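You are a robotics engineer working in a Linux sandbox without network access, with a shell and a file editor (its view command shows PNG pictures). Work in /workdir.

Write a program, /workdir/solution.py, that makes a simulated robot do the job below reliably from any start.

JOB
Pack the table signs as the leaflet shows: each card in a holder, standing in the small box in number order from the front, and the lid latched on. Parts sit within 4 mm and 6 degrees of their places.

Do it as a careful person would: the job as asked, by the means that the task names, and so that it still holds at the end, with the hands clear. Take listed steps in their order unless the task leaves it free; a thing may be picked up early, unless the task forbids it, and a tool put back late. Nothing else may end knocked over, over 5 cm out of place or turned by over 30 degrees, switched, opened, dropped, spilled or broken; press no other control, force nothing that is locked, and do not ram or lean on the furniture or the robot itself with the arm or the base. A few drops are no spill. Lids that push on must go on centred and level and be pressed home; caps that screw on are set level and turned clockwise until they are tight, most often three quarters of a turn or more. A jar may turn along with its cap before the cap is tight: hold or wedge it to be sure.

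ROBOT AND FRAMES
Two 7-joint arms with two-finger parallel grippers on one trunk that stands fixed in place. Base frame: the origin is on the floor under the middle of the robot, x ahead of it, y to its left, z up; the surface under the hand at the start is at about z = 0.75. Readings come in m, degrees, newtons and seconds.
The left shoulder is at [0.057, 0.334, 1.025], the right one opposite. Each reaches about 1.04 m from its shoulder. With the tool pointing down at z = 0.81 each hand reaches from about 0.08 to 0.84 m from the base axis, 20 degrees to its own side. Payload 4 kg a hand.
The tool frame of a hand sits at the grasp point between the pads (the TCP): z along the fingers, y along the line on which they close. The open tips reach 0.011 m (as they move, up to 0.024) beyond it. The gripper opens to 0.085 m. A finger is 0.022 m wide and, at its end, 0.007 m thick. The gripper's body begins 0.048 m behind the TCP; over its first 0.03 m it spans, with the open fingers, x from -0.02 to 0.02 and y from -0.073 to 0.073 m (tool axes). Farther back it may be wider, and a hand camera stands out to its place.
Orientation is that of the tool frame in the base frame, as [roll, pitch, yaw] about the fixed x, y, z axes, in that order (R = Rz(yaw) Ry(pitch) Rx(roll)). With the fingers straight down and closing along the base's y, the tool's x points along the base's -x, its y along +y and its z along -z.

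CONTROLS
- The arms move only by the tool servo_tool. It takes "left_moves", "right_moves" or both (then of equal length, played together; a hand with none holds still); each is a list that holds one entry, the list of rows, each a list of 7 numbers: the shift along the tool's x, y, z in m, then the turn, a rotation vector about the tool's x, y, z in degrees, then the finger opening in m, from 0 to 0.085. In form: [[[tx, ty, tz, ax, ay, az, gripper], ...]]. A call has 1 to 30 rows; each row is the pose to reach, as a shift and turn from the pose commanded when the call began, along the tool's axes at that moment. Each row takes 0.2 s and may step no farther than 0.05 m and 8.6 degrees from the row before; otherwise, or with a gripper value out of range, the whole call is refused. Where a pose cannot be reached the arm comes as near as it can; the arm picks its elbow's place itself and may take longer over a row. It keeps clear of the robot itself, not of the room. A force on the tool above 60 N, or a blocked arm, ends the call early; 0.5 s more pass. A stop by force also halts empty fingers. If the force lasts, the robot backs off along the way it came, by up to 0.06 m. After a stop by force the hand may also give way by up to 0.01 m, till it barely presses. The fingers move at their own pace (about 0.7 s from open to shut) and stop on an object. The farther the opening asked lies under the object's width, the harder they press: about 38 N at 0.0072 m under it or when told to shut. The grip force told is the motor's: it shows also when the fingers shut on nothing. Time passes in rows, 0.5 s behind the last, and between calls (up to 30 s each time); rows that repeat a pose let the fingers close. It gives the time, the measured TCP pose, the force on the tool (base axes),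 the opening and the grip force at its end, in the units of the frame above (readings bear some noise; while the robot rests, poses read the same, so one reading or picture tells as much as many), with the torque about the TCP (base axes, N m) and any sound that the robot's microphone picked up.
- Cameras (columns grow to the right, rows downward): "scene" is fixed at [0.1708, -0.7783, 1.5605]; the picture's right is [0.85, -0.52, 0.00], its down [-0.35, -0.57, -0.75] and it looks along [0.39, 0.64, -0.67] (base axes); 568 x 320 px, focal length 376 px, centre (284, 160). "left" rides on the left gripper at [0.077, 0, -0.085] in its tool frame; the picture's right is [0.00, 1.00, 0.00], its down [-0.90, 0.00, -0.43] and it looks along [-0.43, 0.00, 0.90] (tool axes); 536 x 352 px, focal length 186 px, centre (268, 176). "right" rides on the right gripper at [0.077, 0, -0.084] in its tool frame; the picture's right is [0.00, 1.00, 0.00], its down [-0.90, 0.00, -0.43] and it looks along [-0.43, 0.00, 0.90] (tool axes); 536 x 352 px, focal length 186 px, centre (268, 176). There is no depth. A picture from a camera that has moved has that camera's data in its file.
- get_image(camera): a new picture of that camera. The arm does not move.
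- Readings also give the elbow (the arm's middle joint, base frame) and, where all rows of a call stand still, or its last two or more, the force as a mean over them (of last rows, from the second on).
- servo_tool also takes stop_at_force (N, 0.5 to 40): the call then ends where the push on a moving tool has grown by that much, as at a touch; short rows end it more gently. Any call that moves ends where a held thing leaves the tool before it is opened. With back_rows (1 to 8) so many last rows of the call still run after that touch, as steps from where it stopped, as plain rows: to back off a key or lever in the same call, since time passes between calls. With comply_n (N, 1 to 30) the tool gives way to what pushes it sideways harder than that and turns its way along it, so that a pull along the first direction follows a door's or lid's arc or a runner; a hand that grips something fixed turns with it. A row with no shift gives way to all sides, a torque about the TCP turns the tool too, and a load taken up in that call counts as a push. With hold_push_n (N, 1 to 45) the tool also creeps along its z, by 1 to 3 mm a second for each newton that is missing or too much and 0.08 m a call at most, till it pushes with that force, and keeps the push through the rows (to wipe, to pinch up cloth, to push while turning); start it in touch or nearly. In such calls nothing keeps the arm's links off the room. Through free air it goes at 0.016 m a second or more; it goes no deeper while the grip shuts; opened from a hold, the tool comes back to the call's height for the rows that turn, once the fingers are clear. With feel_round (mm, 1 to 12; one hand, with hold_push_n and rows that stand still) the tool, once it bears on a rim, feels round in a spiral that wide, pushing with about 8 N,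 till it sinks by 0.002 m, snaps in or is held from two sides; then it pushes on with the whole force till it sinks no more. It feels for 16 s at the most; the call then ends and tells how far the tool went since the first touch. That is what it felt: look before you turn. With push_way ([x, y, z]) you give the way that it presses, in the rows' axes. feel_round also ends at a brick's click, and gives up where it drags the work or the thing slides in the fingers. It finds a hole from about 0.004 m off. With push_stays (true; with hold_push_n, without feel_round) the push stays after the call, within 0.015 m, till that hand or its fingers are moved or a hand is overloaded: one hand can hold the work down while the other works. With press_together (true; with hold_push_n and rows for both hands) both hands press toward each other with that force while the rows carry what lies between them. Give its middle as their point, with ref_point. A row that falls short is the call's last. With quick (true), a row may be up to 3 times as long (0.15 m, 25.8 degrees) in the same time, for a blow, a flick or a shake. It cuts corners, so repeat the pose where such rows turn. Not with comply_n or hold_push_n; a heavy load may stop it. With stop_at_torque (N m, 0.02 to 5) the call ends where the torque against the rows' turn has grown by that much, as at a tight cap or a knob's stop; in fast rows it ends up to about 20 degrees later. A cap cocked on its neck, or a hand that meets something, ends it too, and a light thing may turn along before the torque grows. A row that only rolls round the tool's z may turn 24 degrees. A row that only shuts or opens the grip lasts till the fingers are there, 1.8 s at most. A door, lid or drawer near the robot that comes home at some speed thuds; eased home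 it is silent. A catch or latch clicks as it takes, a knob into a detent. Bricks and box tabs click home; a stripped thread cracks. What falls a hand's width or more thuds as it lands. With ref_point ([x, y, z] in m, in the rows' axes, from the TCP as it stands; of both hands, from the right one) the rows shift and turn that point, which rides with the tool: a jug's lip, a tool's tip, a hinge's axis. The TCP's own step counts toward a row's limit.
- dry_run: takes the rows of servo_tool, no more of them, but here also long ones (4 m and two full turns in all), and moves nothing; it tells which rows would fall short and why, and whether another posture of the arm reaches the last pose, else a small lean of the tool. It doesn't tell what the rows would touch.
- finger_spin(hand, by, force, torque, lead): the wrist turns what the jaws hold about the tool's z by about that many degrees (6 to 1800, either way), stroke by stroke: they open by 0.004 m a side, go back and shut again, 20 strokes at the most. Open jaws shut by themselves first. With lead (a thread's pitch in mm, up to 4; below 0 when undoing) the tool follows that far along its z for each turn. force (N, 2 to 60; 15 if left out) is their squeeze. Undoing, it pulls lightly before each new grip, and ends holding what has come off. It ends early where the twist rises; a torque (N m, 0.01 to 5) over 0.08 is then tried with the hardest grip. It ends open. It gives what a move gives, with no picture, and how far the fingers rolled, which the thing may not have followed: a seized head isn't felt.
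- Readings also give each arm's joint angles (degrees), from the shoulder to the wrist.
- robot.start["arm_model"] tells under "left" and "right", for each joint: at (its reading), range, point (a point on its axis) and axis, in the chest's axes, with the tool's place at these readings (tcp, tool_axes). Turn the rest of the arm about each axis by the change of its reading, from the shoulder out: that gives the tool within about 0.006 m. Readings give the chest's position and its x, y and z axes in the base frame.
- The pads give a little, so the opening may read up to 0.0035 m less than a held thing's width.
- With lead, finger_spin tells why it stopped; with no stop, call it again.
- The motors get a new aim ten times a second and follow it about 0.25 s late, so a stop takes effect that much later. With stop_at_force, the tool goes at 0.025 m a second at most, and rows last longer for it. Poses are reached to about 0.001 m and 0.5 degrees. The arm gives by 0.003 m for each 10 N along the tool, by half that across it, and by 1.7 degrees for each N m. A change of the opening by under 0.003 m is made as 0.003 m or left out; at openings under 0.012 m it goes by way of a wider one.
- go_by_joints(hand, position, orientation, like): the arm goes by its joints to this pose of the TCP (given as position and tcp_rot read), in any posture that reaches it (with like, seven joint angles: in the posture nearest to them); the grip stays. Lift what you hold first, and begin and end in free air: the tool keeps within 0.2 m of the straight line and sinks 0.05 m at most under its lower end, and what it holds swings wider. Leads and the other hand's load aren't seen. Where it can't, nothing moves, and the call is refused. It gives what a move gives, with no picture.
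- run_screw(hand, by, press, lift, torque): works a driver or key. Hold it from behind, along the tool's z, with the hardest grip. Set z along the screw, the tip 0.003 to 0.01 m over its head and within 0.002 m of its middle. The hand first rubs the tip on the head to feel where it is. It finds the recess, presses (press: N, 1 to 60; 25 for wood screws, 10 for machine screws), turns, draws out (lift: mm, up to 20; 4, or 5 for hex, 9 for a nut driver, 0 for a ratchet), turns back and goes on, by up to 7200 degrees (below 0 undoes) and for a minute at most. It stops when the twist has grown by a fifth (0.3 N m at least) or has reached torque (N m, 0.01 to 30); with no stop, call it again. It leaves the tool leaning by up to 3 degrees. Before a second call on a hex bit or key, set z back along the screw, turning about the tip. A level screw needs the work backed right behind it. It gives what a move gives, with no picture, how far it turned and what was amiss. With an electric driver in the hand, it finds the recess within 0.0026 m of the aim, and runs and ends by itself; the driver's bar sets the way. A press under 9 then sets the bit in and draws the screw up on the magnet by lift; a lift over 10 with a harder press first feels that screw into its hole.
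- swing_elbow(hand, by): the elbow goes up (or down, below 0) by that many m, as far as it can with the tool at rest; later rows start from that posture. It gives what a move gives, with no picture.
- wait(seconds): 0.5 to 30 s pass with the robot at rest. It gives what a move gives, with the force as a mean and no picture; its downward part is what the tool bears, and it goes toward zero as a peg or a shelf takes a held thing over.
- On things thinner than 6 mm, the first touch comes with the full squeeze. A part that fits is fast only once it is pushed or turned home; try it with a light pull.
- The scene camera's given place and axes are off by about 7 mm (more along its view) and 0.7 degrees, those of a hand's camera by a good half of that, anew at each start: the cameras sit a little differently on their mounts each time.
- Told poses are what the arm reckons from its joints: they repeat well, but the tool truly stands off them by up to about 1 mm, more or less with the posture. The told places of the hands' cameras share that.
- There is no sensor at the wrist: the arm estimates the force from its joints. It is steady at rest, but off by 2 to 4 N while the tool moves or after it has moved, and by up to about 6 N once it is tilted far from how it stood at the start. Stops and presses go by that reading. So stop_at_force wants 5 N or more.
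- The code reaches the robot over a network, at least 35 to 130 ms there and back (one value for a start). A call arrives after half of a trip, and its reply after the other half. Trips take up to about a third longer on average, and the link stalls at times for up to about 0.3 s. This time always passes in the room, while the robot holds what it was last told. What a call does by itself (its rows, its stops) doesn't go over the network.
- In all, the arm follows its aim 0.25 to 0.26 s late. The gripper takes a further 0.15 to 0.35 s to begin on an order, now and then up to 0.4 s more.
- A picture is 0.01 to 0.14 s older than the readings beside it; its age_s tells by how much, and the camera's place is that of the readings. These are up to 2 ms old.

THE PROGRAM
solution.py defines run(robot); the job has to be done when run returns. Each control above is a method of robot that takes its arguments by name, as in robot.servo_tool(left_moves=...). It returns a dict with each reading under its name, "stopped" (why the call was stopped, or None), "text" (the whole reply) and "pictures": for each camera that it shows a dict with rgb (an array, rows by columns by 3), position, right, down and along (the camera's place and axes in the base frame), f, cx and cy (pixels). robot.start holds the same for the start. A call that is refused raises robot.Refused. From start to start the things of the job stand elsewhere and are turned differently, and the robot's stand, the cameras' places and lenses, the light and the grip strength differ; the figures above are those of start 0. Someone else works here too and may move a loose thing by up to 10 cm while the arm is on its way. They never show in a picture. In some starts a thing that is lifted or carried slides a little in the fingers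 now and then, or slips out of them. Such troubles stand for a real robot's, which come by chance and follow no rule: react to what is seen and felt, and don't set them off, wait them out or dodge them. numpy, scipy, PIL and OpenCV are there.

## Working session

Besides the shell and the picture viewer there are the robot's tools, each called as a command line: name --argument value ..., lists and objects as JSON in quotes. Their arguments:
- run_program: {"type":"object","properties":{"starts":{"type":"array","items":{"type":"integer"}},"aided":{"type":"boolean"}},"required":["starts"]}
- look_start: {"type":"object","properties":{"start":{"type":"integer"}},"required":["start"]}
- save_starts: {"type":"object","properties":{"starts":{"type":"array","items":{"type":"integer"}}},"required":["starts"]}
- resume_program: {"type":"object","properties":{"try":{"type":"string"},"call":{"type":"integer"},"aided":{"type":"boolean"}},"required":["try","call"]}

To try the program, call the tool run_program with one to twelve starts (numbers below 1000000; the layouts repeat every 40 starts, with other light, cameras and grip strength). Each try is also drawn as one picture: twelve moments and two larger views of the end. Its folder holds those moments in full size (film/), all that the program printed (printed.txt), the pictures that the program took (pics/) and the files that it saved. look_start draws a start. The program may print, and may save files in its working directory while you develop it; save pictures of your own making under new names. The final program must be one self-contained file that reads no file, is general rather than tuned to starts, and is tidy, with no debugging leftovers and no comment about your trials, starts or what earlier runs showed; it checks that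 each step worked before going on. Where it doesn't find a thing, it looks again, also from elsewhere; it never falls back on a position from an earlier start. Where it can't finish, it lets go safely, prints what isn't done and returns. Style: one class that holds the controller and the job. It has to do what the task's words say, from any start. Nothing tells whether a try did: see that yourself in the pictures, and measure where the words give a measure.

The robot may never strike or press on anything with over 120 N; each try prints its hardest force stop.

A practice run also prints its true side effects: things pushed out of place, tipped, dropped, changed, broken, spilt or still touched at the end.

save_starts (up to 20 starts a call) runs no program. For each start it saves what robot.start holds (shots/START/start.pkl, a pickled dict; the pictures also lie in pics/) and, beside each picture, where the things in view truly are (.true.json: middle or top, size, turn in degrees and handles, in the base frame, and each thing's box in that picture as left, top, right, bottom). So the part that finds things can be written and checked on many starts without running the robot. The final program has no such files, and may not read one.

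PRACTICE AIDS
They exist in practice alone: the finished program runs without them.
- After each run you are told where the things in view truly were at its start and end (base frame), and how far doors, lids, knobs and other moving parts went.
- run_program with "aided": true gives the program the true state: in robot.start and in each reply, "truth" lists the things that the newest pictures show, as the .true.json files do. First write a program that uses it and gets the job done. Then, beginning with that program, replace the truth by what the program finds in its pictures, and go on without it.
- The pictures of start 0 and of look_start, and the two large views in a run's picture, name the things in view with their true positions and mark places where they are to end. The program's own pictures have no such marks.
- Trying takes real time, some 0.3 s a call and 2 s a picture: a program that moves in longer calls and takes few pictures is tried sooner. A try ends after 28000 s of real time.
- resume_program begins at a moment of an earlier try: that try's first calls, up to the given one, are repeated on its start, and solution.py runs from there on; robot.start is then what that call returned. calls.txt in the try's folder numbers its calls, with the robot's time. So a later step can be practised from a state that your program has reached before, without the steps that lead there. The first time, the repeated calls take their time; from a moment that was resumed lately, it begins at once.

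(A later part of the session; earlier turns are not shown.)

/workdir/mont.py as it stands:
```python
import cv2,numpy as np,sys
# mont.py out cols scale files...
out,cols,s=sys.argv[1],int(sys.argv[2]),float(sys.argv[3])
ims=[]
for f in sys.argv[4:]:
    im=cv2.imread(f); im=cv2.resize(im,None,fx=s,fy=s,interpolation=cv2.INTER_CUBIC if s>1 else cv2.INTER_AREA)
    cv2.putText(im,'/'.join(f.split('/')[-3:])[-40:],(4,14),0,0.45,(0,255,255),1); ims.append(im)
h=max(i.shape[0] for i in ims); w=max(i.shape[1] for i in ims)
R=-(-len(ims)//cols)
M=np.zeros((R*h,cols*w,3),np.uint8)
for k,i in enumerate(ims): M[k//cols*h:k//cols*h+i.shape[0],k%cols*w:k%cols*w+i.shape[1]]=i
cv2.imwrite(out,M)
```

```bash
cd /workdir; sed -n 820,1200p src/main.py
```

```text
        if not self.reaches_bay(hand, colour, grip):
            return False
        self.travel(hand, shift(z=120) @ self.bay_entry(colour) @ grip)
        view = self.look(hand)
        self.find_box([view])
        _, in_place = refine([view], HOLDER, self.carried(hand), (1.5, 0.5, 1.5, 0, 1, 0))
        if in_place < 0.33 or not self.reaches_bay(hand, colour, grip):
            return False
        entry = self.bay_entry(colour)
        self.carry(hand, shift(z=115) @ entry)
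        return self.seat(hand, entry)

    def fill_bay(self, colour):
        if not self.held and self.missing():
            self.survey()
        if not self.held:
            self.take_holder(colour)
        for hand in list(self.held):
            self.park(OTHER[hand])
            if self.enter_bay(hand, colour):
                self.release(hand, 16, 25)
            else:
                self.put_aside(hand)

    def check_bays(self):
        views = self.inspect("right")
        self.find_box(views)
        for colour in BAYS:
            holder, quality = refine(views, HOLDER, self.bay(colour), (4, 4, 0, 0, 0, 2.5))
            if quality > 0.27:
                along = offset(holder, self.bay(colour))[0]
                self.slots[colour] = inv(self.box) @ holder @ shift(-along if abs(along) > 2.8 else 0)

    def bay_filled(self, colour):
        self.check_bays()
        return colour in self.slots

    # Cards

    def mouth(self, hand, colour):
        """The frame of a card whose foot is just at the mouth of its holder."""
        return facing(self.box @ self.slots[colour], yaw_of(self.box) - 90 * SIDE[hand]) @ shift(z=62)

    def reaches_mouth(self, hand, colour, grip):
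        return reaches(hand, *(shift(z=z) @ self.mouth(hand, colour) @ grip for z in (-35, 50)))

    def showing(self, hand):
        """Where a hand shows its card, and the pose from which the other hand looks at the card's face."""
        card = shift(np.clip(self.box[0, 3], 540, 620), self.box[1, 3] + 215, 865) @ turn("z", -15 * SIDE[hand])
        return card, card @ shift(0, -135 * SIDE[hand], 50) @ tool(90 * SIDE[hand], 58)

    def see_flat(self, hand, colour, guess):
        self.travel(hand, shift(*guess[:2, 3], 900) @ tool(-45 * SIDE[hand], 20))
        views = [self.look(hand)]
        fits = search(views, CARD_FLAT, shift(*guess[:2, 3], TABLE), (110, 110), 180, colour, count=12)
        flat, quality = best(refine(views, CARD_FLAT, fit, (3, 60, 0, 0, 0, 2), colour) for fit, _ in fits)
        require(quality > 0.5, f"the {colour} card is not where it was seen")
        return flat

    def rub(self, hand, opening, poses):
        """Presses the fingertips on a flat card at the first pose and takes it along through the others."""
        self.park(OTHER[hand])
        self.travel(hand, shift(z=35) @ poses[0], opening)
        self.move(hand, shift(z=-10) @ poses[0], step=5, stop_at_force=6)
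        rise = self.aim[hand][2, 3] - poses[0][2, 3]
        require(rise < 8, f"something is in the way of the {hand} hand")
        down = (-self.aim[hand][2, :3]).tolist()
        self.play({hand: [self.aim[hand]] * 3}, pressing=True, hold_push_n=10, push_way=down)
        self.aim[hand] = self.pose(hand)
        rise = self.aim[hand][2, 3] - poses[0][2, 3]
        self.move(hand, *(shift(z=rise) @ pose for pose in poses[1:]), step=15, pressing=True, hold_push_n=10,
                  push_way=down)
        self.aim[hand] = self.pose(hand)
        self.move(hand, shift(z=25) @ self.aim[hand], step=15)

    def drag_card(self, flat, goal, beyond=0):
        """Slides a flat card to goal's place, pressing on it so far beyond its middle."""
        blocks, plans = self.obstacles(), []
        for hand, heading, lean in product(SIDE, (-90, -45, 0), (0, 20, 35)):
            press = tool(heading * SIDE[hand], lean) @ shift(z=-TIP)
            ends = [shift(place[0, 3] + beyond, place[1, 3], TABLE + 2 + lean / 6) @ press for place in (flat, goal)]
            if reaches(hand, *ends):
                room = clearance(gripper_balls(0), blocks, *ends)
                plans.append((max(0, 15 - room) + 0.1 * lean, hand, ends))
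        require(plans, "no hand can get at the flat card")
        _, hand, ends = min(plans, key=first)
        self.rub(hand, 0, ends)
        return hand

    def turn_card(self, flat, twist):
        """A flat card turns with two fingertips only while it slides, so they go round in small circles."""
        hand = min(SIDE, key=lambda hand: abs(norm(stretch(hand, flat @ tool())) - 500))
        press = facing(flat, -20 * SIDE[hand] - twist / 2) @ shift(z=12.5) @ tool()
        laps = np.ceil(abs(twist) / 22)
        self.rub(hand, OPEN, [shift(18 * np.cos(2 * np.pi * laps * share) - 18, 18 * np.sin(2 * np.pi * laps * share))
                              @ press @ turn("z", -twist * share) for share in np.linspace(0, 1, int(8 * laps) + 1)])
        return hand

    @staticmethod
    def edge_grip(card):
        """The tool round the near end of a flat card's header, rolled up so that the hand clears the table."""
        return card @ shift(-48, 0, 59) @ turn("x", -30 * card[2, 1]) @ pinch(-10, 0)

    def plan_edge(self, flat):
        """The hand, and where a flat card has to lie for it with one end over the table's edge."""
        blocks, plans = self.obstacles() + [(self.edge @ shift(300, 0, -50), (300, 900, 50))], []
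        for hand, y, skew in product(SIDE, range(-90, 91, 15), range(-15, 16, 5)):
            goal = self.edge @ shift(15, self.lane()[1, 3] + y) @ turn("z", skew - 90 * SIDE[hand])
            around = self.edge_grip(facing(goal @ LYING, 0))
            if reaches(hand, around, around @ shift(z=-45)):
                room = clearance(gripper_balls(34), blocks, around, around @ shift(z=-45))
                twist = abs(offset(goal, flat)[5])
                plans.append((30 * max(0, 10 - room) + 0.3 * abs(y) + abs(skew) + 0.5 * twist, hand, goal))
        require(plans, "no hand can get at the table's edge")
        return min(plans, key=first)[1:]

    def take_flat_card(self, colour, flat):
        """Slides a fallen card part way over the table's edge and takes it there by its faces."""
        taker, goal = self.plan_edge(flat)
        hand = "left" if flat[1, 3] > 0 else "right"
        self.park(OTHER[hand])
        for _ in range(10):
            flat = self.see_flat(hand, colour, flat)
            twist = offset(goal, flat)[5]
            if abs(twist) > 12 and apart(flat, self.lane()) > 35:
                hand, flat = self.drag_card(flat, self.lane()), self.lane()
            elif abs(twist) > 12:
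                hand = self.turn_card(flat, np.clip(1.15 * twist, -66, 66))
            elif apart(flat, goal) > 15 or abs(flat[0, 3] - goal[0, 3]) > 4:
                hand, flat = self.drag_card(flat, goal, 35), goal
            else:
                break
        else:
            raise RuntimeError(f"the {colour} card does not get to the table's edge")
        self.park(OTHER[taker])
        card = facing(flat @ LYING, 0)
        around = self.edge_grip(card)
        self.travel(taker, around @ shift(z=-45), opening=34)
        self.approach(taker, around)
        self.fingers(taker, 0)
        self.move(taker, shift(z=50) @ around, step=10)
        self.grasp(taker, self.pose(taker) @ inv(pinch(48, 0, -48)), 1.6)

    def take_card(self, colour):
        flat, quality = best(search(self.overview, CARD_FLAT, shift(620, 100, TABLE), (330, 400), 180, colour))
        if quality > 0.45:
            self.cards.pop(colour, None)
            return self.take_flat_card(colour, flat)
        require(colour in self.cards, f"the {colour} card is not to be seen")
        guess = self.cards[colour]
        grips = [pinch(47, lean, -0.75 * lean) for lean in (10, 20, 30, 40)]
        grips = [grip for grip in grips if reaches("left", guess @ grip, guess @ grip @ shift(z=-40))]
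        require(grips, f"the {colour} card is out of reach")
        grip = next((grip for grip in grips if self.reaches_mouth("left", colour, grip)), grips[-1])
        self.travel("left", guess @ grip @ shift(z=-70))
        card = locate([self.look("left")], CARD_TOP, guess, 0.25, colour + " card", colour, (3, 3, 0, 0, 0, 1.5))
        require(apart(card, guess) < 14, f"the {colour} card has been moved")
        self.fingers("left", 14)
        self.move("left", card @ grip @ shift(z=-45))
        again, quality = refine([self.look("left")], CARD_TOP, card, (25, 6, 0, 0, 0, 3), colour)
        require(quality > 0.25 and apart(again, card) < 5, f"the {colour} card has been moved")
        self.approach("left", card @ grip)
        self.grasp("left", card, 1.6)
        self.carry("left", card @ shift(z=25), card @ shift(z=110), step=20)

    def measure_card(self, hand, colour):
        """The other hand looks at how the card sits in the fingers."""
        card, witness = self.showing(hand)
        self.travel(hand, card @ inv(self.held[hand]))
        self.travel(OTHER[hand], self.carried(hand) @ inv(card) @ witness)
        view = self.look(OTHER[hand])
        guess = self.carried(hand)
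        seen, quality = refine([view], CARD_FACE, guess, (14, 4, 16, 0, 12, 0), colour, samples=4000)
        require(quality > 0.45, f"the {colour} card is not to be seen in the hand")
        self.held[hand] = self.held[hand] @ nudges([offset(seen, guess) * (1, 0, 1, 0, 1, 0)])[0]

    def hand_over(self):
        """The right hand takes the card from the left."""
        self.park("right")
        card = shift(520, self.box[1, 3] + 215, 865) @ turn("z", -90)
        self.carry("left", card)
        grip = card @ turn("z", 180) @ pinch(50, 38, -30)
        self.travel("right", grip @ shift(z=-60), opening=20)
        self.approach("right", grip)
        self.grasp("right", self.carried("left") @ turn("z", 180), 1.6)
        self.release("left", 20, 32)
        self.park("left")

    def insert_card(self, colour):
        if not self.held:
            self.park("right")
            self.take_card(colour)
        hand = next(iter(self.held))
        self.measure_card(hand, colour)
        if hand == "left" and not self.reaches_mouth(hand, colour, inv(self.held[hand])):
            self.hand_over()
            hand = "right"
            self.measure_card(hand, colour)
        self.park(OTHER[hand])
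        self.carry(hand, shift(z=50) @ self.mouth(hand, colour))
        self.find_box([self.look(hand)])
        self.carry(hand, shift(z=44) @ self.mouth(hand, colour), shift(z=14) @ self.mouth(hand, colour), step=15)
        self.find_box([self.look(hand)])
        mouth = self.mouth(hand, colour)
        self.carry(hand, shift(z=10) @ mouth, shift(z=-36) @ mouth, step=4, stop_at_force=6)
        if offset(self.carried(hand), mouth)[2] < -25:
            self.release(hand, 14, 50)
        else:
            print(f"The {colour} card met the edge of its holder.")
            self.carry(hand, shift(z=50) @ mouth, step=15)

    def card_seated(self, colour):
        views = self.inspect(min(SIDE, key=lambda hand: apart(self.aim[hand], self.box)))
        self.find_box(views)
        seat = self.box @ self.slots[colour] @ shift(z=4)
        card, quality = refine(views, CARD_TOP, seat, (6, 4, 20, 0, 8, 2), colour)
        return quality > 0.35 and offset(card, seat)[2] < 6

    # Lid and latches

    def beside(self, hand, y, z):
        """The shut fingers on their side of the box, pointing in and down, with their tips at y and z."""
        return self.box @ shift(0, y * SIDE[hand], z) @ tool(-90 * SIDE[hand], 50) @ shift(-11, 0, -TIP)

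    @staticmethod
    def under_latch(angle, radius):
        """Where fingertips (y, z) carry a latch that stands open by angle."""
        angle = np.radians(angle + 8.3)
        return 102.1 + radius * np.sin(angle), 69.5 + radius * np.cos(angle)

    def see_latch(self, hand):
        self.travel(hand, self.beside(hand, 185, 115), opening=0)
        view = self.look(hand)
        box = locate([view], SHUT_BOX if self.covered else BOX, self.box, 0.3, "box", fine=(3, 3, 0, 0, 0, 1.5))
        require(apart(box, self.box) < 10, "the box has been moved")
        self.latches[hand] = latch_angle(view, self.box, hand)
        return self.latches[hand]

    def latch_raised(self, hand):
        self.find_box(self.inspect(hand))
        return 36 < self.see_latch(hand) < 100

    def set_latch(self, hand):
        """Brings a latch to where it is clear of the lid and can be pushed shut."""
        if self.latches[hand] >= 100:
            return self.raise_latch(hand)
        inside, outside = (self.box @ shift(0, y * SIDE[hand], 98) @ tool(-90 * SIDE[hand]) @ shift(z=-TIP)
                           for y in (70, 118))
        self.travel(hand, shift(z=25) @ inside, opening=0)
        self.approach(hand, inside, outside, step=5)

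    def raise_latch(self, hand):
        """Swings a hanging latch up on the fingertips."""
        start = self.beside(hand, *self.under_latch(158, 28))
        self.move(hand, shift(z=-12) @ start @ shift(z=-45), shift(z=-12) @ start, step=12, stop_at_force=12)
        arc = [self.beside(hand, *self.under_latch(angle, np.interp(angle, (110, 145), (29.5, 28))))
               for angle in range(158, 70, -4)]
        self.play({hand: [shift(z=-8) @ start, shift(z=-4) @ start] + arc}, pressing=True)
        self.move(hand, shift(z=-4) @ arc[-1] @ shift(z=-12), self.beside(hand, 185, 115), step=12)

    def lid_seat(self):
        return self.box @ SEAT

    def take_lid(self):
        guess, quality = best(search(self.overview, LID, shift(600, -380, TABLE), (250, 300), 90))
        require(quality > 0.45, "the lid is not to be seen")
        guess = facing(guess, 30)
        over = shift(z=45) @ self.lid_seat()
        lean = next((lean for lean in (0, 8, 16) if reaches("right", over @ pinch(11, lean))), 24)
        grip = pinch(11 + lean / 6, lean)
        self.travel("right", shift(z=110) @ guess @ grip)
        lid = locate([self.look("right")], LID, guess, 0.5, "lid")
        require(apart(lid, guess) < 15, "the lid has been moved")
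        self.fingers("right", 40)
        self.approach("right", shift(z=45) @ lid @ grip, lid @ grip, step=15)
        self.grasp("right", lid, 15.6)
        aside = shift(-30, -25) @ lid
        self.carry("right", shift(z=12) @ lid, shift(z=25) @ aside, shift(z=135) @ aside, step=20)
        self.carry("right", shift(*aside[:2, 3], TABLE + 135) @ turn("z", yaw_of(self.lid_seat())))

    def put_lid_on(self):
        self.park("left")
        if not self.held:
            self.take_lid()
        self.carry("right", shift(z=45) @ self.lid_seat())
        view, guess = self.look("right"), self.carried("right")
        self.find_box([view])
        lid, quality = refine([view], LID, guess, (12, 2, 12, 0, 8, 1), samples=4000)
        require(quality > 0.45, "the lid is not to be seen in the hand")
        slid = offset(lid, guess) * (1, 0, 1, 0, 1, 0)
        self.held["right"] = self.held["right"] @ nudges([slid * (np.abs(slid) > (5, 0, 2, 0, 2, 0))])[0]
        self.carry("right", shift(z=35) @ self.lid_seat())
        self.seat("right", self.lid_seat())
        self.release("right", 40, 45)

    def lid_seated(self):
        """A lid that lies level at the height of its seat is in it, and so shows where the box stands."""
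        views = self.inspect("right")
        rough, _ = refine(views, LID, level(self.lid_seat(), TABLE + 83), (25, 25, 0, 0, 0, 8), samples=4000)
        lid, quality = refine(views, LID, rough, (6, 6, 16, 6, 6, 2), samples=5000)
        self.covered = (min(quality, match(views, HANDLE, lid)) > 0.44
                        and abs(lid[2, 3] - TABLE - 82) < 5 and lid[2, 2] > np.cos(np.radians(3)))
        if self.covered:
            self.box = level(lid @ inv(SEAT), TABLE)
        return self.covered

    def latches_shut(self):
        require(self.lid_seated(), "the lid does not sit on the box")
        return max(self.see_latch(hand) for hand in ("right", "left")) < 10

    def shut_latches(self):
        """Both hands push at once, so that the box stays where it is."""
        def both(points):
            return self.play({hand: [self.beside(hand, *point) for point in points] for hand in SIDE}, pressing=True)

        for hand in SIDE:
            if self.latches[hand] >= 100:
                self.raise_latch(hand)
        both([(170, 90), (155, 72), (140, 60), (130, 54), (130, 54)])
        both([self.under_latch(angle, 29.5) for angle in range(105, 40, -5)]
             + [(122, 88.5), (120, 90), (118, 91.5), (116, 92.5)])
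        rest = {hand: self.force(hand) for hand in SIDE}
        self.clicks = 0
        for y in range(114, 80, -2):
            if not both([(y + 1, 94), (y, 94)]) or self.clicks >= 2:
                break
            if max(norm(self.force(hand) - rest[hand]) for hand in SIDE) > 46:
                break
        self.play({hand: [shift(*self.box[:2, 1] * SIDE[hand] * back) @ self.aim[hand] for back in range(4, 41, 4)]
                   for hand in SIDE}, pressing=True)

    # The job

    def persist(self, done, act, *what):
        """Acts until the check passes; a new attempt begins with a new look over the table."""
        lost = not self.overview
        for _ in range(ATTEMPTS):
            try:
                if lost:
                    self.survey()
                if not self.held and done(*what):
                    return True
                act(*what)
                if not self.held and done(*what):
                    return True
                lost = not self.held
            except (RuntimeError, self.robot.Refused) as trouble:
                print(f"Trouble: {trouble}.")
                lost = True
        return False

    def steps(self):
        for colour in ("blue", "red", "yellow", "green"):
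            yield f"the holder for the {colour} card is not in its bay", self.bay_filled, self.fill_bay, colour
        for colour in BAYS:
            yield f"the {colour} card is not in its holder", self.card_seated, self.insert_card, colour
        for hand in SIDE:
            yield f"the {hand} latch is not raised", self.latch_raised, self.set_latch, hand
        yield "the lid is not on", self.lid_seated, self.put_lid_on
        yield "the lid is not latched", self.latches_shut, self.shut_latches

    def run(self):
        for hand in SIDE:
            self.home(hand)
        for missing, *step in self.steps():
            if not self.persist(*step):
                print(f"Not done: {missing}, nor is what comes after that.")
                break
        else:
            print("The signs are packed and the lid is latched.")
        for finish, hand in [(self.put_back, hand) for hand in self.held] + [(self.park, hand) for hand in SIDE]:
            try:
                finish(hand)
            except (RuntimeError, self.robot.Refused) as trouble:
                print(f"Trouble: {trouble}.")


def run(robot):
    Packer(robot).run()
```

```bash
cd /workdir; cat src/dev.py; cat src/x8.py; cat rs.py mk.sh; cat p/h.py; cat p/lt.py; ls; ls runs 2>/dev/null | tail -20
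```

```text
# ---- development only
import pickle, sys
np.set_printoptions(precision=1, suppress=True, linewidth=170)
LOG = open("log.txt", "w", buffering=1)
JOINTS = open("joints.txt", "w", buffering=1)
def caller(skip=("look", "note", "play", "move", "carry", "travel", "fingers", "<listcomp>", "<genexpr>", "locate", "inspect", "find_box", "refine", "logged", "settle", "missed", "both", "rise", "check_bays", "path")):
    f = sys._getframe(2)
    while f.f_code.co_name in skip: f = f.f_back
    return f.f_code.co_name
def as_frame(t): return shift(t["centre"][0] * 1000, t["centre"][1] * 1000, t["foot_top_z"][0] * 1000) @ turn("z", t["yaw"])
plain_refine = refine
def logged(views, model, pose, spread, kind="pale", **kw):
    fit, q = plain_refine(views, model, pose, spread, kind, **kw)
    if sys._getframe(1).f_code.co_name in ("search", "calibrate", "search_askew", "<listcomp>", "<genexpr>") or tuple(spread[:2]) == (25, 25): return fit, q
    name = next((k for k, v in globals().items() if v is model and k.isupper()), "?")
    key = {"BOX": "small clear", "LID": "lid with", "HOLDER": "holder", "HOLDER_SIDE": "holder", "HOLDER_OUTLINE": "holder", "SHUT_BOX": "small clear"}.get(name, kind + " table")
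    if name == "HOLDER" and q < 0.15: return fit, q
    ts = [t for t in getattr(views[-1], "truth", None) or [] if key in t["name"]]
    s = f"{getattr(views[-1], 'number', 0):3d} {caller():13s} {name:9s} {kind:6s} q {q:.2f} step {offset(fit, pose)}"
    if ts:
        mid = fit @ shift(z={"BOX": 47, "SHUT_BOX": 47, "LID": 19, "HOLDER": 31, "HOLDER_SIDE": 31, "HOLDER_OUTLINE": 31}.get(name, 35))
        t = min(ts, key=lambda t: norm(np.multiply(t["centre"], 1000) - mid[:3, 3]))
        s += f" err {mid[:3, :3].T @ (mid[:3, 3] - np.multiply(t['centre'], 1000))} yaw {(yaw_of(fit) - t['yaw'] + 45) % 90 - 45:.1f} tilt {t['tilt']}"
    print(s, file=LOG)
    return fit, q
refine = logged
plain_latch = latch_angle
def latch_angle(view, box, hand):
    a = plain_latch(view, box, hand)
    print(f"{view.number:3d} latch {hand} {a} true", [t.get("now") for t in view.truth or [] if hand + " latch" in t["name"]], file=LOG)
    return a
class Dev(Packer):
    def __init__(self, robot):
        self.count = self.calls = 0
        if "RESUME" in globals():
            global calibrate
            calibrate = lambda hand: np.array(RESUME["mount"][hand])
            robot.start["pictures"] = {h: {"rgb": h} for h in SIDE}
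            super().__init__(robot)
            self.calls = RESUME["call"]
            self.box = np.array(RESUME["box"])
            self.slots = {k: np.array(v) for k, v in RESUME["slots"].items()}
            self.held = {k: np.array(v) for k, v in RESUME["held"].items() if 0.6 < self.gap(k) < 17}
            self.opening = {h: 0 if h in self.held else min(OPEN, max(0, self.gap(h))) for h in SIDE}
            return
        super().__init__(robot)
        for hand in SIDE: cv2.imwrite(f"v_000_{hand}.png", robot.start["pictures"][hand]["rgb"][..., ::-1])
    def note(self, reply):
        self.calls += 1
        print(self.calls, caller(), *[np.round(reply[h + "_joint angles"]).astype(int) for h in SIDE if h + "_joint angles" in reply], file=JOINTS)
        heard = [l for l in reply["text"].split("\n") if l.startswith("heard")]
        if heard or reply.get("stopped"): print(f"    call {self.calls} t {reply['time_s']} {caller()} {heard} {(reply.get('stopped') or '')[:70]}", file=LOG)
        if any("thud" in l for l in heard): print("  thud", caller(), "call", self.calls)
        return super().note(reply)
    def settle(self, hand, goal, stopped, pressing):
        try: super().settle(hand, goal, stopped, pressing)
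        finally: self.missed(hand, goal, stopped, pressing)
    def missed(self, hand, goal, stopped, pressing):
        miss = offset(self.pose(hand), goal)
        if not (stopped or pressing) and caller() != "rub" and norm(miss[:3]) > 3: print("  MISS", caller(), hand, miss, attitude(goal), np.round(self.state[hand + "_joint angles"]), "call", self.calls)
    def set_down(self, hand, place):
        height = super().set_down(hand, place)
        print("    set down", offset(self.pose(hand) @ self.held[hand], place), file=LOG)
        if height > 7: print("  high touch", caller(), round(height, 1), "call", self.calls)
        return height
    def look(self, hand):
        view = super().look(hand)
        self.count += 1
        tag = caller()
        view.truth, view.number = self.state.get("truth"), self.count
        cv2.imwrite(f"v_{self.count:03d}_{tag}.png", view.rgb[..., ::-1].astype(np.uint8))
        pickle.dump(dict(hand=hand, tag=tag, call=self.calls, truth=view.truth, mount=self.mount[hand], box=self.box, slots=dict(self.slots), poses={h: self.pose(h) for h in SIDE}, gaps={h: self.gap(h) for h in SIDE}, held=dict(self.held)), open(f"v_{self.count:03d}_{tag}.pkl", "wb"))
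        return view
    def survey(self):
        print(f"SURVEY call {self.calls} t {self.state['time_s']} picture {self.count + 1}", file=LOG)
        if self.calls > 5: print(f"  (call {self.calls}, picture {self.count})")
        super().survey()
    def rescue(self, thing, plan, *a, **k):
        print("  rescue", (inv(self.box) @ thing @ (0, 0, 31, 1))[:3], Rotation.from_matrix(thing[:3, :3]).as_euler("xyz", degrees=True), plan[0], attitude(plan[2]), "call", self.calls, "picture", self.count)
        super().rescue(thing, plan, *a, **k)
    def fingers(self, hand, opening):
        super().fingers(hand, opening)
        if opening == 0: print("    shut", hand, round(self.gap(hand), 1), "call", self.calls, file=LOG)
    def see_flat(self, hand, colour, guess):
        flat = super().see_flat(hand, colour, guess)
        print("  flat", hand, flat[:2, 3], round(yaw_of(flat)), "call", self.calls, "picture", self.count)
        return flat
    def plan_edge(self, flat):
        hand, goal = super().plan_edge(flat)
        print("  edge", self.edge[0, 3].round(), "lane", self.lane()[:2, 3], hand, goal[:2, 3], round(yaw_of(goal)))
        return hand, goal
def run(robot):
    d = globals().get('X', Dev)(robot)
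    try: d.run()
    except KeyboardInterrupt: pass
    print("t", d.state["time_s"], "calls", d.calls, "pictures", d.count)
class X(Dev):
    """Drops each card once, somewhere on its way."""
    dropped = ()
    def steps(self): return list(super().steps())[:8]
    def play(self, paths, pressing=False, **options):
        hand = next(iter(self.held), None)
        if hand in paths and len(self.held) == 1 and self.gap(hand) < 3 and self.colour not in self.dropped and not options and not pressing:
            rng = np.random.default_rng(int(self.box[0, 3] / 7) + 17 * len(self.dropped))
            if not hasattr(self, "left"): self.left = rng.uniform(*RANGE)
            rows = paths[hand]
            for k, (a, b) in enumerate(zip([self.aim[hand]] + rows, rows)):
                self.left -= apart(a, b)
                if self.left < 0:
                    del self.left
                    self.dropped += (self.colour,)
                    super().play({hand: rows[:k + 1]})
                    at = self.carried(hand)
                    self.release(hand, 6, 2)
                    self.travel(hand, shift(at[0, 3] - 40, at[1, 3], 1010) @ tool(-30 * SIDE[hand], 20))
                    self.look(hand)
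                    rel = lambda p: (inv(self.box) @ p)[:3].round().tolist()
                    print("DROP", self.colour, rel(at[:, 3]), "call", self.calls, "picture", self.count, [(rel(np.r_[np.multiply(t["centre"], 1000), 1]), t["tilt"], round(t["yaw"])) for t in self.state["truth"] if self.colour + " table" in t["name"]])
                    raise RuntimeError("dropped")
        return super().play(paths, pressing, **options)
    def insert_card(self, colour):
        self.colour = colour
        return super().insert_card(colour)
    colour = None
RANGE = (10, 750)
"""rs.py RUN CALL: writes src/r.py with what the program knew at that call."""
import sys, glob, pickle
run, call = sys.argv[1], int(sys.argv[2])
ds = [pickle.load(open(f, 'rb')) for f in sorted(glob.glob(f'runs/{run}/v_*.pkl'))]
mount = {d['hand']: d['mount'].round(6).tolist() for d in ds}
d = ([d for d in ds if d['call'] <= call] or ds[:1])[-1]
L = lambda m: {k: v.round(6).tolist() for k, v in m.items()}
open('src/r.py', 'w').write(f"\nRESUME = dict(call={call}, mount={mount}, box={None if d['box'] is None else d['box'].round(6).tolist()}, slots={L(d['slots'])}, held={L(d['held'])})\n")
print(d['tag'], d['call'], list(d['slots']), list(d['held']))
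cd /workdir; cat src/main.py src/dev.py $@ > solution.py; (cd /tmp; python -c "import sys; sys.path.insert(0,'/workdir'); import solution") && echo built; date
import sys,glob,pickle,os
sys.path.insert(0,'/workdir/src')
import data
from data import plane,grid,tile,as_frame,true,true_box
from main import *
import main
np.set_printoptions(precision=1,suppress=True,linewidth=170)
def files(tag,runs): return sorted(glob.glob(f'/workdir/runs/{runs}*/v_*_{tag}.pkl'))
def V(f):
    if not f.endswith('pkl'):
        r,n=f.split(':'); f=glob.glob(f'/workdir/runs/{r}/v_{int(n):03d}_*.pkl')[0]
    d=pickle.load(open(f,'rb')); rgb=cv2.imread(f[:-3]+'png')[...,::-1].copy()
    if 'mount' not in d: d['mount']=data.cal(os.path.dirname(f),d['hand'])
    h=d['hand']; v=view_of(rgb,d['poses'][h]@d['mount'],finger_mask(d['mount'],d['gaps'][h],rgb.shape[:2]))
    d['rgb']=rgb; d['cam']=v.camera; d['name']='/'.join(f.split('/')[-2:])[:-4]; v.d=d; return v
def pairs(tag,runs):
    fs=files(tag,runs); out=[]; k=0
    while k<len(fs)-1:
        a,b=fs[k],fs[k+1]
        if os.path.dirname(a)==os.path.dirname(b) and int(os.path.basename(b)[2:5])==int(os.path.basename(a)[2:5])+1: out.append((a,b)); k+=2
        else: k+=1
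    return out
def truths(vs,name):
    out=[]
    for v in vs:
        for t in v.d['truth']:
            if name in t['name'] and t not in out: out.append(t)
    return out
def draw(view,model,pose,im=None,s=2,kind='pale'):
    if im is None: im=cv2.resize(view.d['rgb'][...,::-1],None,fx=s,fy=s,interpolation=cv2.INTER_CUBIC)
    r,w=responses(view,model,pose[None],kind,0.8)
    q=((model[:,0]@pose.T)[:,:3]-view.camera[:3,3])@view.camera[:3,:3]; uv=CENTRE+FOCAL*q[:,:2]/q[:,2:]
    for (u,v),a,b in zip(uv,r[0],w[0]):
        if b>0.3: cv2.circle(im,(int(((u+.5)*s-.5)*8),int(((v+.5)*s-.5)*8)),8,(0,255,0) if a>0.4 else (0,255,255) if a>0 else (0,0,255),-1,shift=3)
    return im
import sys,glob,pickle
last=None
for f in sorted(glob.glob(f'/workdir/runs/{sys.argv[1]}/v_*.pkl')):
    d=pickle.load(open(f,'rb'))
    s=[(t['name'][:12],t.get('now'),[round(c*1000) for c in t['centre']] if 'latch' not in t['name'] else '', t.get('tilt')) for t in d['truth'] if any(k in t['name'] for k in sys.argv[2:])]
    if s and s!=last: print(f.split('/')[-1],d['call'],s); last=s
dev
ed.py
lay.py
lay2.py
mk.sh
mont.py
p
pics
rot.py
rs.py
runs
shots
sn.py
solution.py
src
start0
up.py
v
047_start3
047_start4
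047_start6
048_start3
049_start3
050_start3
051_start1
051_start2
051_start4
051_start5
051_start6
051_start7
052_start2
053_start2
054_start10
054_start11
054_start12
054_start13
054_start8
054_start9
```

```bash
cd /workdir; for s in 8 9 10 12 13; do echo "== $s"; cut -c1-230 runs/054_start$s/printed.txt | head -60; done
```

```text
== 8
DROP yellow [-29.0, 345.0, 48.0] call 131 picture 36 [([-30.0, 344.0, 40.0], 1, 10)]
Trouble: dropped.
  (call 131, picture 36)
DROP green [-17.0, 123.0, 113.0] call 185 picture 53 [([-103.0, 163.0, -0.0], 90, -90)]
Trouble: dropped.
  (call 185, picture 53)
  edge 399.0 lane [559.3  40. ] left [414.2  40.1] -90
  flat right [477.8  -6. ] 0 call 201 picture 60
  flat right [552.6  34.6] -1 call 210 picture 61
  flat left [548.2  25.7] -52 call 220 picture 62
  flat left [550.2  21.4] -86 call 229 picture 63
  flat left [422.2  38.3] -85 call 238 picture 64
  flat left [417.7  39.7] -85 call 248 picture 65
  MISS hand_over left [  5.4   5.7   1.2  -0.    0.1 -12.9] [520.   70.7 940.2  -0.    0.6 -90. ] [   1.   80. -116.   77.  -94. -118.  175.] call 261
Trouble: the right hand did not get a proper grip.
  (call 266, picture 66)
Trouble: the green card is not to be seen in the hand.
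  (call 277, picture 71)
Trouble: the green card is not to be seen in the hand.
  (call 288, picture 76)
  MISS survey left [17.7 16.6 22.7  2.5 -2.9 -3.7] [ 500.  400. 1045.   -0.  -35.  -60.] [ -46.   90. -151.  101. -102. -117.  175.] call 290
Trouble: the left arm fell short.
  (call 290, picture 76)
Trouble: the green card is not to be seen in the hand.
  (call 301, picture 81)
Trouble: the green card is not to be seen in the hand.
  (call 312, picture 86)
  MISS survey left [18.9 16.1 23.8  2.1 -3.5 -3.4] [ 500.  400. 1045.   -0.  -35.  -60.] [ -46.   90. -150.  100. -102. -118.  175.] call 314
Trouble: the left arm fell short.
Not done: the green card is not in its holder, nor is what comes after that.
  high touch put_back 16.2 call 317
t 605.8 calls 321 pictures 86
== 9
Trouble: the holder has been moved.
  (call 60, picture 18)
  thud release call 126
DROP red [48.0, 245.0, 125.0] call 129 picture 37 [([34.0, 208.0, 1.0], 90, -15)]
Trouble: dropped.
  (call 129, picture 37)
  edge 399.0 lane [559.   21.6] right [414.2  96.6] 85
  flat right [574.6  -7.7] 75 call 145 picture 44
  flat left [426.   91.3] 77 call 156 picture 45
  flat left [416.7  95.6] 77 call 165 picture 46
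  MISS insert_card right [80.2 12.9 -0.5  0.2  0.2 26. ] [ 515.  -273.1  938.5   -0.     0.8   97.8] [ -16.   80. -117.   88. -100. -118.  175.] call 178
Trouble: the right arm fell short.
  (call 178, picture 47)
  MISS insert_card right [78.9 12.7 -0.6  0.4 -0.1 26.2] [ 514.6 -271.8  938.3   -0.     0.5   97.9] [ -16.   80. -117.   88. -100. -117.  175.] call 192
Trouble: the right arm fell short.
  (call 192, picture 52)
  MISS insert_card right [80.  13.2  0.1  0.4 -0.2 26.1] [ 515.2 -272.3  938.3   -0.     0.5   97.9] [ -16.   81. -117.   88. -100. -118.  175.] call 206
Trouble: the right arm fell short.
  (call 206, picture 57)
  MISS survey right [ 64.7 -61.6 127.    3.  -23.6  -7.1] [ 500. -400. 1045.   -0.  -35.   60.] [ -29.   83. -130.   95. -102. -117.  175.] call 208
Trouble: the right arm fell short.
  (call 208, picture 57)
  MISS insert_card right [80.1 13.2 -0.1  0.3  0.  26.3] [ 514.9 -271.6  938.5   -0.     0.7   98. ] [ -16.   80. -117.   88. -100. -117.  175.] call 222
Trouble: the right arm fell short.
  (call 222, picture 62)
  MISS insert_card right [79.7 12.3 -0.3  0.4 -0.2 26.2] [ 515.  -271.4  938.6   -0.     0.5   97.9] [ -16.   80. -117.   88. -100. -118.  175.] call 236
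Trouble: the right arm fell short.
  (call 236, picture 67)
  MISS survey right [ 64.7 -61.5 127.2   2.9 -23.8  -7.2] [ 500. -400. 1045.   -0.  -35.   60.] [ -29.   83. -130.   95. -102. -118.  175.] call 238
Trouble: the right arm fell short.
Not done: the red card is not in its holder, nor is what comes after that.
t 450.9 calls 244 pictures 67
== 10
  thud release call 107
DROP red [-49.0, 245.0, 125.0] call 110 picture 29 [([-50.0, 284.0, 1.0], 90, -12)]
Trouble: dropped.
  (call 110, picture 29)
  edge 450.0 lane [610.4  22. ] left [465.4  21.9] -80
  flat left [618.3  80.7] -102 call 126 picture 36
  flat left [613.5  27.5] -102 call 136 picture 37
  flat left [613.4  25.5] -81 call 145 picture 38
  flat left [473.6  21.7] -80 call 154 picture 39
  flat left [466.9  20.8] -81 call 163 picture 40
  MISS release left [-5.   0.6 13.2 -0.5 -3.3 -0.4] [520.2  57.2 970.2  -0.1   1.  -89.9] [27. 37. -8. 72.  8. 75. 53.] call 180
  thud release call 232
DROP green [-89.0, 408.0, 127.0] call 235 picture 56 [([-95.0, 393.0, 52.0], 25, 3)]
Trouble: dropped.
  (call 235, picture 56)
Trouble: the green card is not to be seen.
  (call 249, picture 62)
Trouble: the green card is not to be seen.
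  (call 263, picture 68)
Trouble: the green card is not to be seen.
  (call 277, picture 74)
Trouble: the green card is not to be seen.
  (call 291, picture 80)
Trouble: the green card is not to be seen.
  (call 305, picture 86)
Trouble: the green card is not to be seen.
  (call 319, picture 92)
Trouble: the green card is not to be seen.
Not done: the green card is not in its holder, nor is what comes after that.
t 623.1 calls 333 pictures 98
== 12
DROP red [-20.0, 423.0, 65.0] call 109 picture 29 [([-18.0, 424.0, 41.0], 4, -6)]
Trouble: dropped.
  (call 109, picture 29)
  thud release call 157
DROP yellow [-17.0, 326.0, 124.0] call 160 picture 45 [([-12.0, 351.0, 21.0], 90, -7)]
Trouble: dropped.
  (call 160, picture 45)
Trouble: the yellow card is not to be seen.
  (call 174, picture 51)
Trouble: the yellow card is not to be seen.
  (call 188, picture 57)
Trouble: the yellow card is not to be seen.
  (call 202, picture 63)
Trouble: the yellow card is not to be seen.
  (call 216, picture 69)
Trouble: the yellow card is not to be seen.
  (call 230, picture 75)
Trouble: the yellow card is not to be seen.
  (call 244, picture 81)
Trouble: the yellow card is not to be seen.
Not done: the yellow card is not in its holder, nor is what comes after that.
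t 477.8 calls 258 pictures 87
== 13
  thud release call 107
DROP red [-33.0, 329.0, 126.0] call 110 picture 29 [([-33.0, 346.0, 12.0], 71, -5)]
Trouble: dropped.
  (call 110, picture 29)
Trouble: the red card is not to be seen.
  (call 124, picture 35)
Trouble: the red card is not to be seen.
  (call 138, picture 41)
Trouble: the red card is not to be seen.
  (call 152, picture 47)
Trouble: the red card is not to be seen.
  (call 166, picture 53)
Trouble: the red card is not to be seen.
  (call 180, picture 59)
Trouble: the red card is not to be seen.
  (call 194, picture 65)
Trouble: the red card is not to be seen.
Not done: the red card is not in its holder, nor is what comes after that.
t 369.1 calls 208 pictures 71
```

```bash
cd /workdir; ls runs/054_start10 | grep png | sed -n 50,70p; python mont.py v/a.png 3 1.2 runs/054_start10/v_05[6-9]*.png runs/054_start10/v_060*.png runs/054_start12/v_04[5-7]*.png runs/054_start13/v_029*.png runs/054_start13/v_03[0-1]*.png runs/054_start13/v_036*.png; sed -n 245,266p runs/054_start8/joints.txt; sed -n 163,180p runs/054_start9/joints.txt
```

```text
v_047_take_card.png
v_048_take_card.png
v_049_measure_card.png
v_050_insert_card.png
v_051_insert_card.png
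v_052_card_seated.png
v_053_card_seated.png
v_054_take_card.png
v_055_take_card.png
v_056_measure_card.png
v_057_survey.png
v_058_survey.png
v_059_survey.png
v_060_survey.png
v_061_card_seated.png
v_062_card_seated.png
v_063_survey.png
v_064_survey.png
v_065_survey.png
v_066_survey.png
v_067_card_seated.png
245 rub [ 24  44 -21  96  20  44  36] [-60  16 -39  99   3  62  51]
246 see_flat [ 21  34 -25  90  16  60  40] [-60  16 -39  99   3  62  51]
247 see_flat [ 26  20 -15 118   7  23   1] [-60  16 -39  99   3  62  51]
248 see_flat
249 take_flat_card [ 25  19 -15 117   6  24   1] [-60  16 -39  99   3  62  51]
250 take_flat_card [-44  74 -46 133 -96  13 112] [-60  16 -39  99   3  62  51]
251 approach [ -31   75  -38  133 -115   25  129] [-60  16 -39  99   3  62  51]
252 take_flat_card [ -32   75  -38  133 -114   25  130] [-60  16 -39  99   3  62  51]
253 take_flat_card [ -37   70  -49  133 -111   15  118] [-60  16 -39  99   3  62  51]
254 grasp [ -37   70  -49  133 -111   15  118] [-60  16 -39  99   3  62  51]
255 measure_card [ -49   72  -85  133 -112  -15  103] [-60  16 -39  99   3  62  51]
256 measure_card [   0   56  -77   78 -126  -86  122] [-60  16 -39  99   3  62  51]
257 measure_card [   0   56  -77   78 -126  -86  122] [-45  60 -67 117 -15  13  93]
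258 measure_card
259 park [   0   56  -77   78 -126  -86  122] [-59  16 -38  99   2  62  52]
260 hand_over [   1   80 -116   77  -94 -118  176] [-59  16 -38  99   2  62  52]
261 hand_over [   1   80 -116   77  -94 -118  175] [-59  16 -38  99   2  62  52]
262 hand_over [   1   80 -116   77  -94 -118  175] [-23  41 -57  92  -2  46  70]
263 approach [   1   81 -116   78  -94 -117  175] [-17  46 -54  95   0  38  68]
264 grasp [   1   81 -116   78  -94 -117  175] [-17  46 -54  95   0  38  68]
265 grasp [   1   80 -116   78  -94 -117  175] [-18  46 -54  95   0  38  69]
266 grasp [   1   80 -116   78  -94 -117  175] [-21  43 -56  94  -1  43  69]
163 see_flat [  9  32 -33  96  20  58  42] [-56  16 -34  99   1  62  53]
164 see_flat [  9  18 -25 123   7  22   8] [-56  16 -34  99   1  62  53]
165 see_flat
166 park [-40  14 -12 100  -7  62  61] [-56  16 -34  99   1  62  53]
167 take_flat_card [-39  13 -12 100  -7  62  61] [-24 101 -74 133 -24 -41  33]
168 approach [-39  13 -12 100  -7  62  61] [-19 106 -73 133 -19 -47  31]
169 take_flat_card [-39  13 -12 100  -7  62  61] [-20 107 -73 133 -18 -47  32]
170 take_flat_card [-39  13 -12 100  -7  62  61] [-17  98 -79 132 -27 -46  29]
171 grasp [-39  13 -12 100  -7  62  61] [-17  98 -79 132 -27 -46  29]
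172 measure_card [-39  14 -12 100  -7  62  61] [-18  78 -91 133 -48 -42  26]
173 measure_card [-39  13 -12 100  -7  62  61] [   4   61  -79   70 -121  -91  124]
174 measure_card [-40  51 -51 113 -50  26 126] [   4   61  -79   70 -121  -91  124]
175 measure_card
176 park [-40  13 -13 100  -6  62  60] [   4   61  -79   70 -121  -91  124]
177 insert_card [-40  13 -13 100  -6  62  60] [ -16   81 -117   88 -100 -118  175]
178 insert_card [-40  13 -13 100  -6  62  60] [ -16   80 -117   88 -100 -118  175]
179 survey [-40  13 -13 100  -6  62  60] [ -53   59 -120  103 -109  -97  120]
180 survey
```

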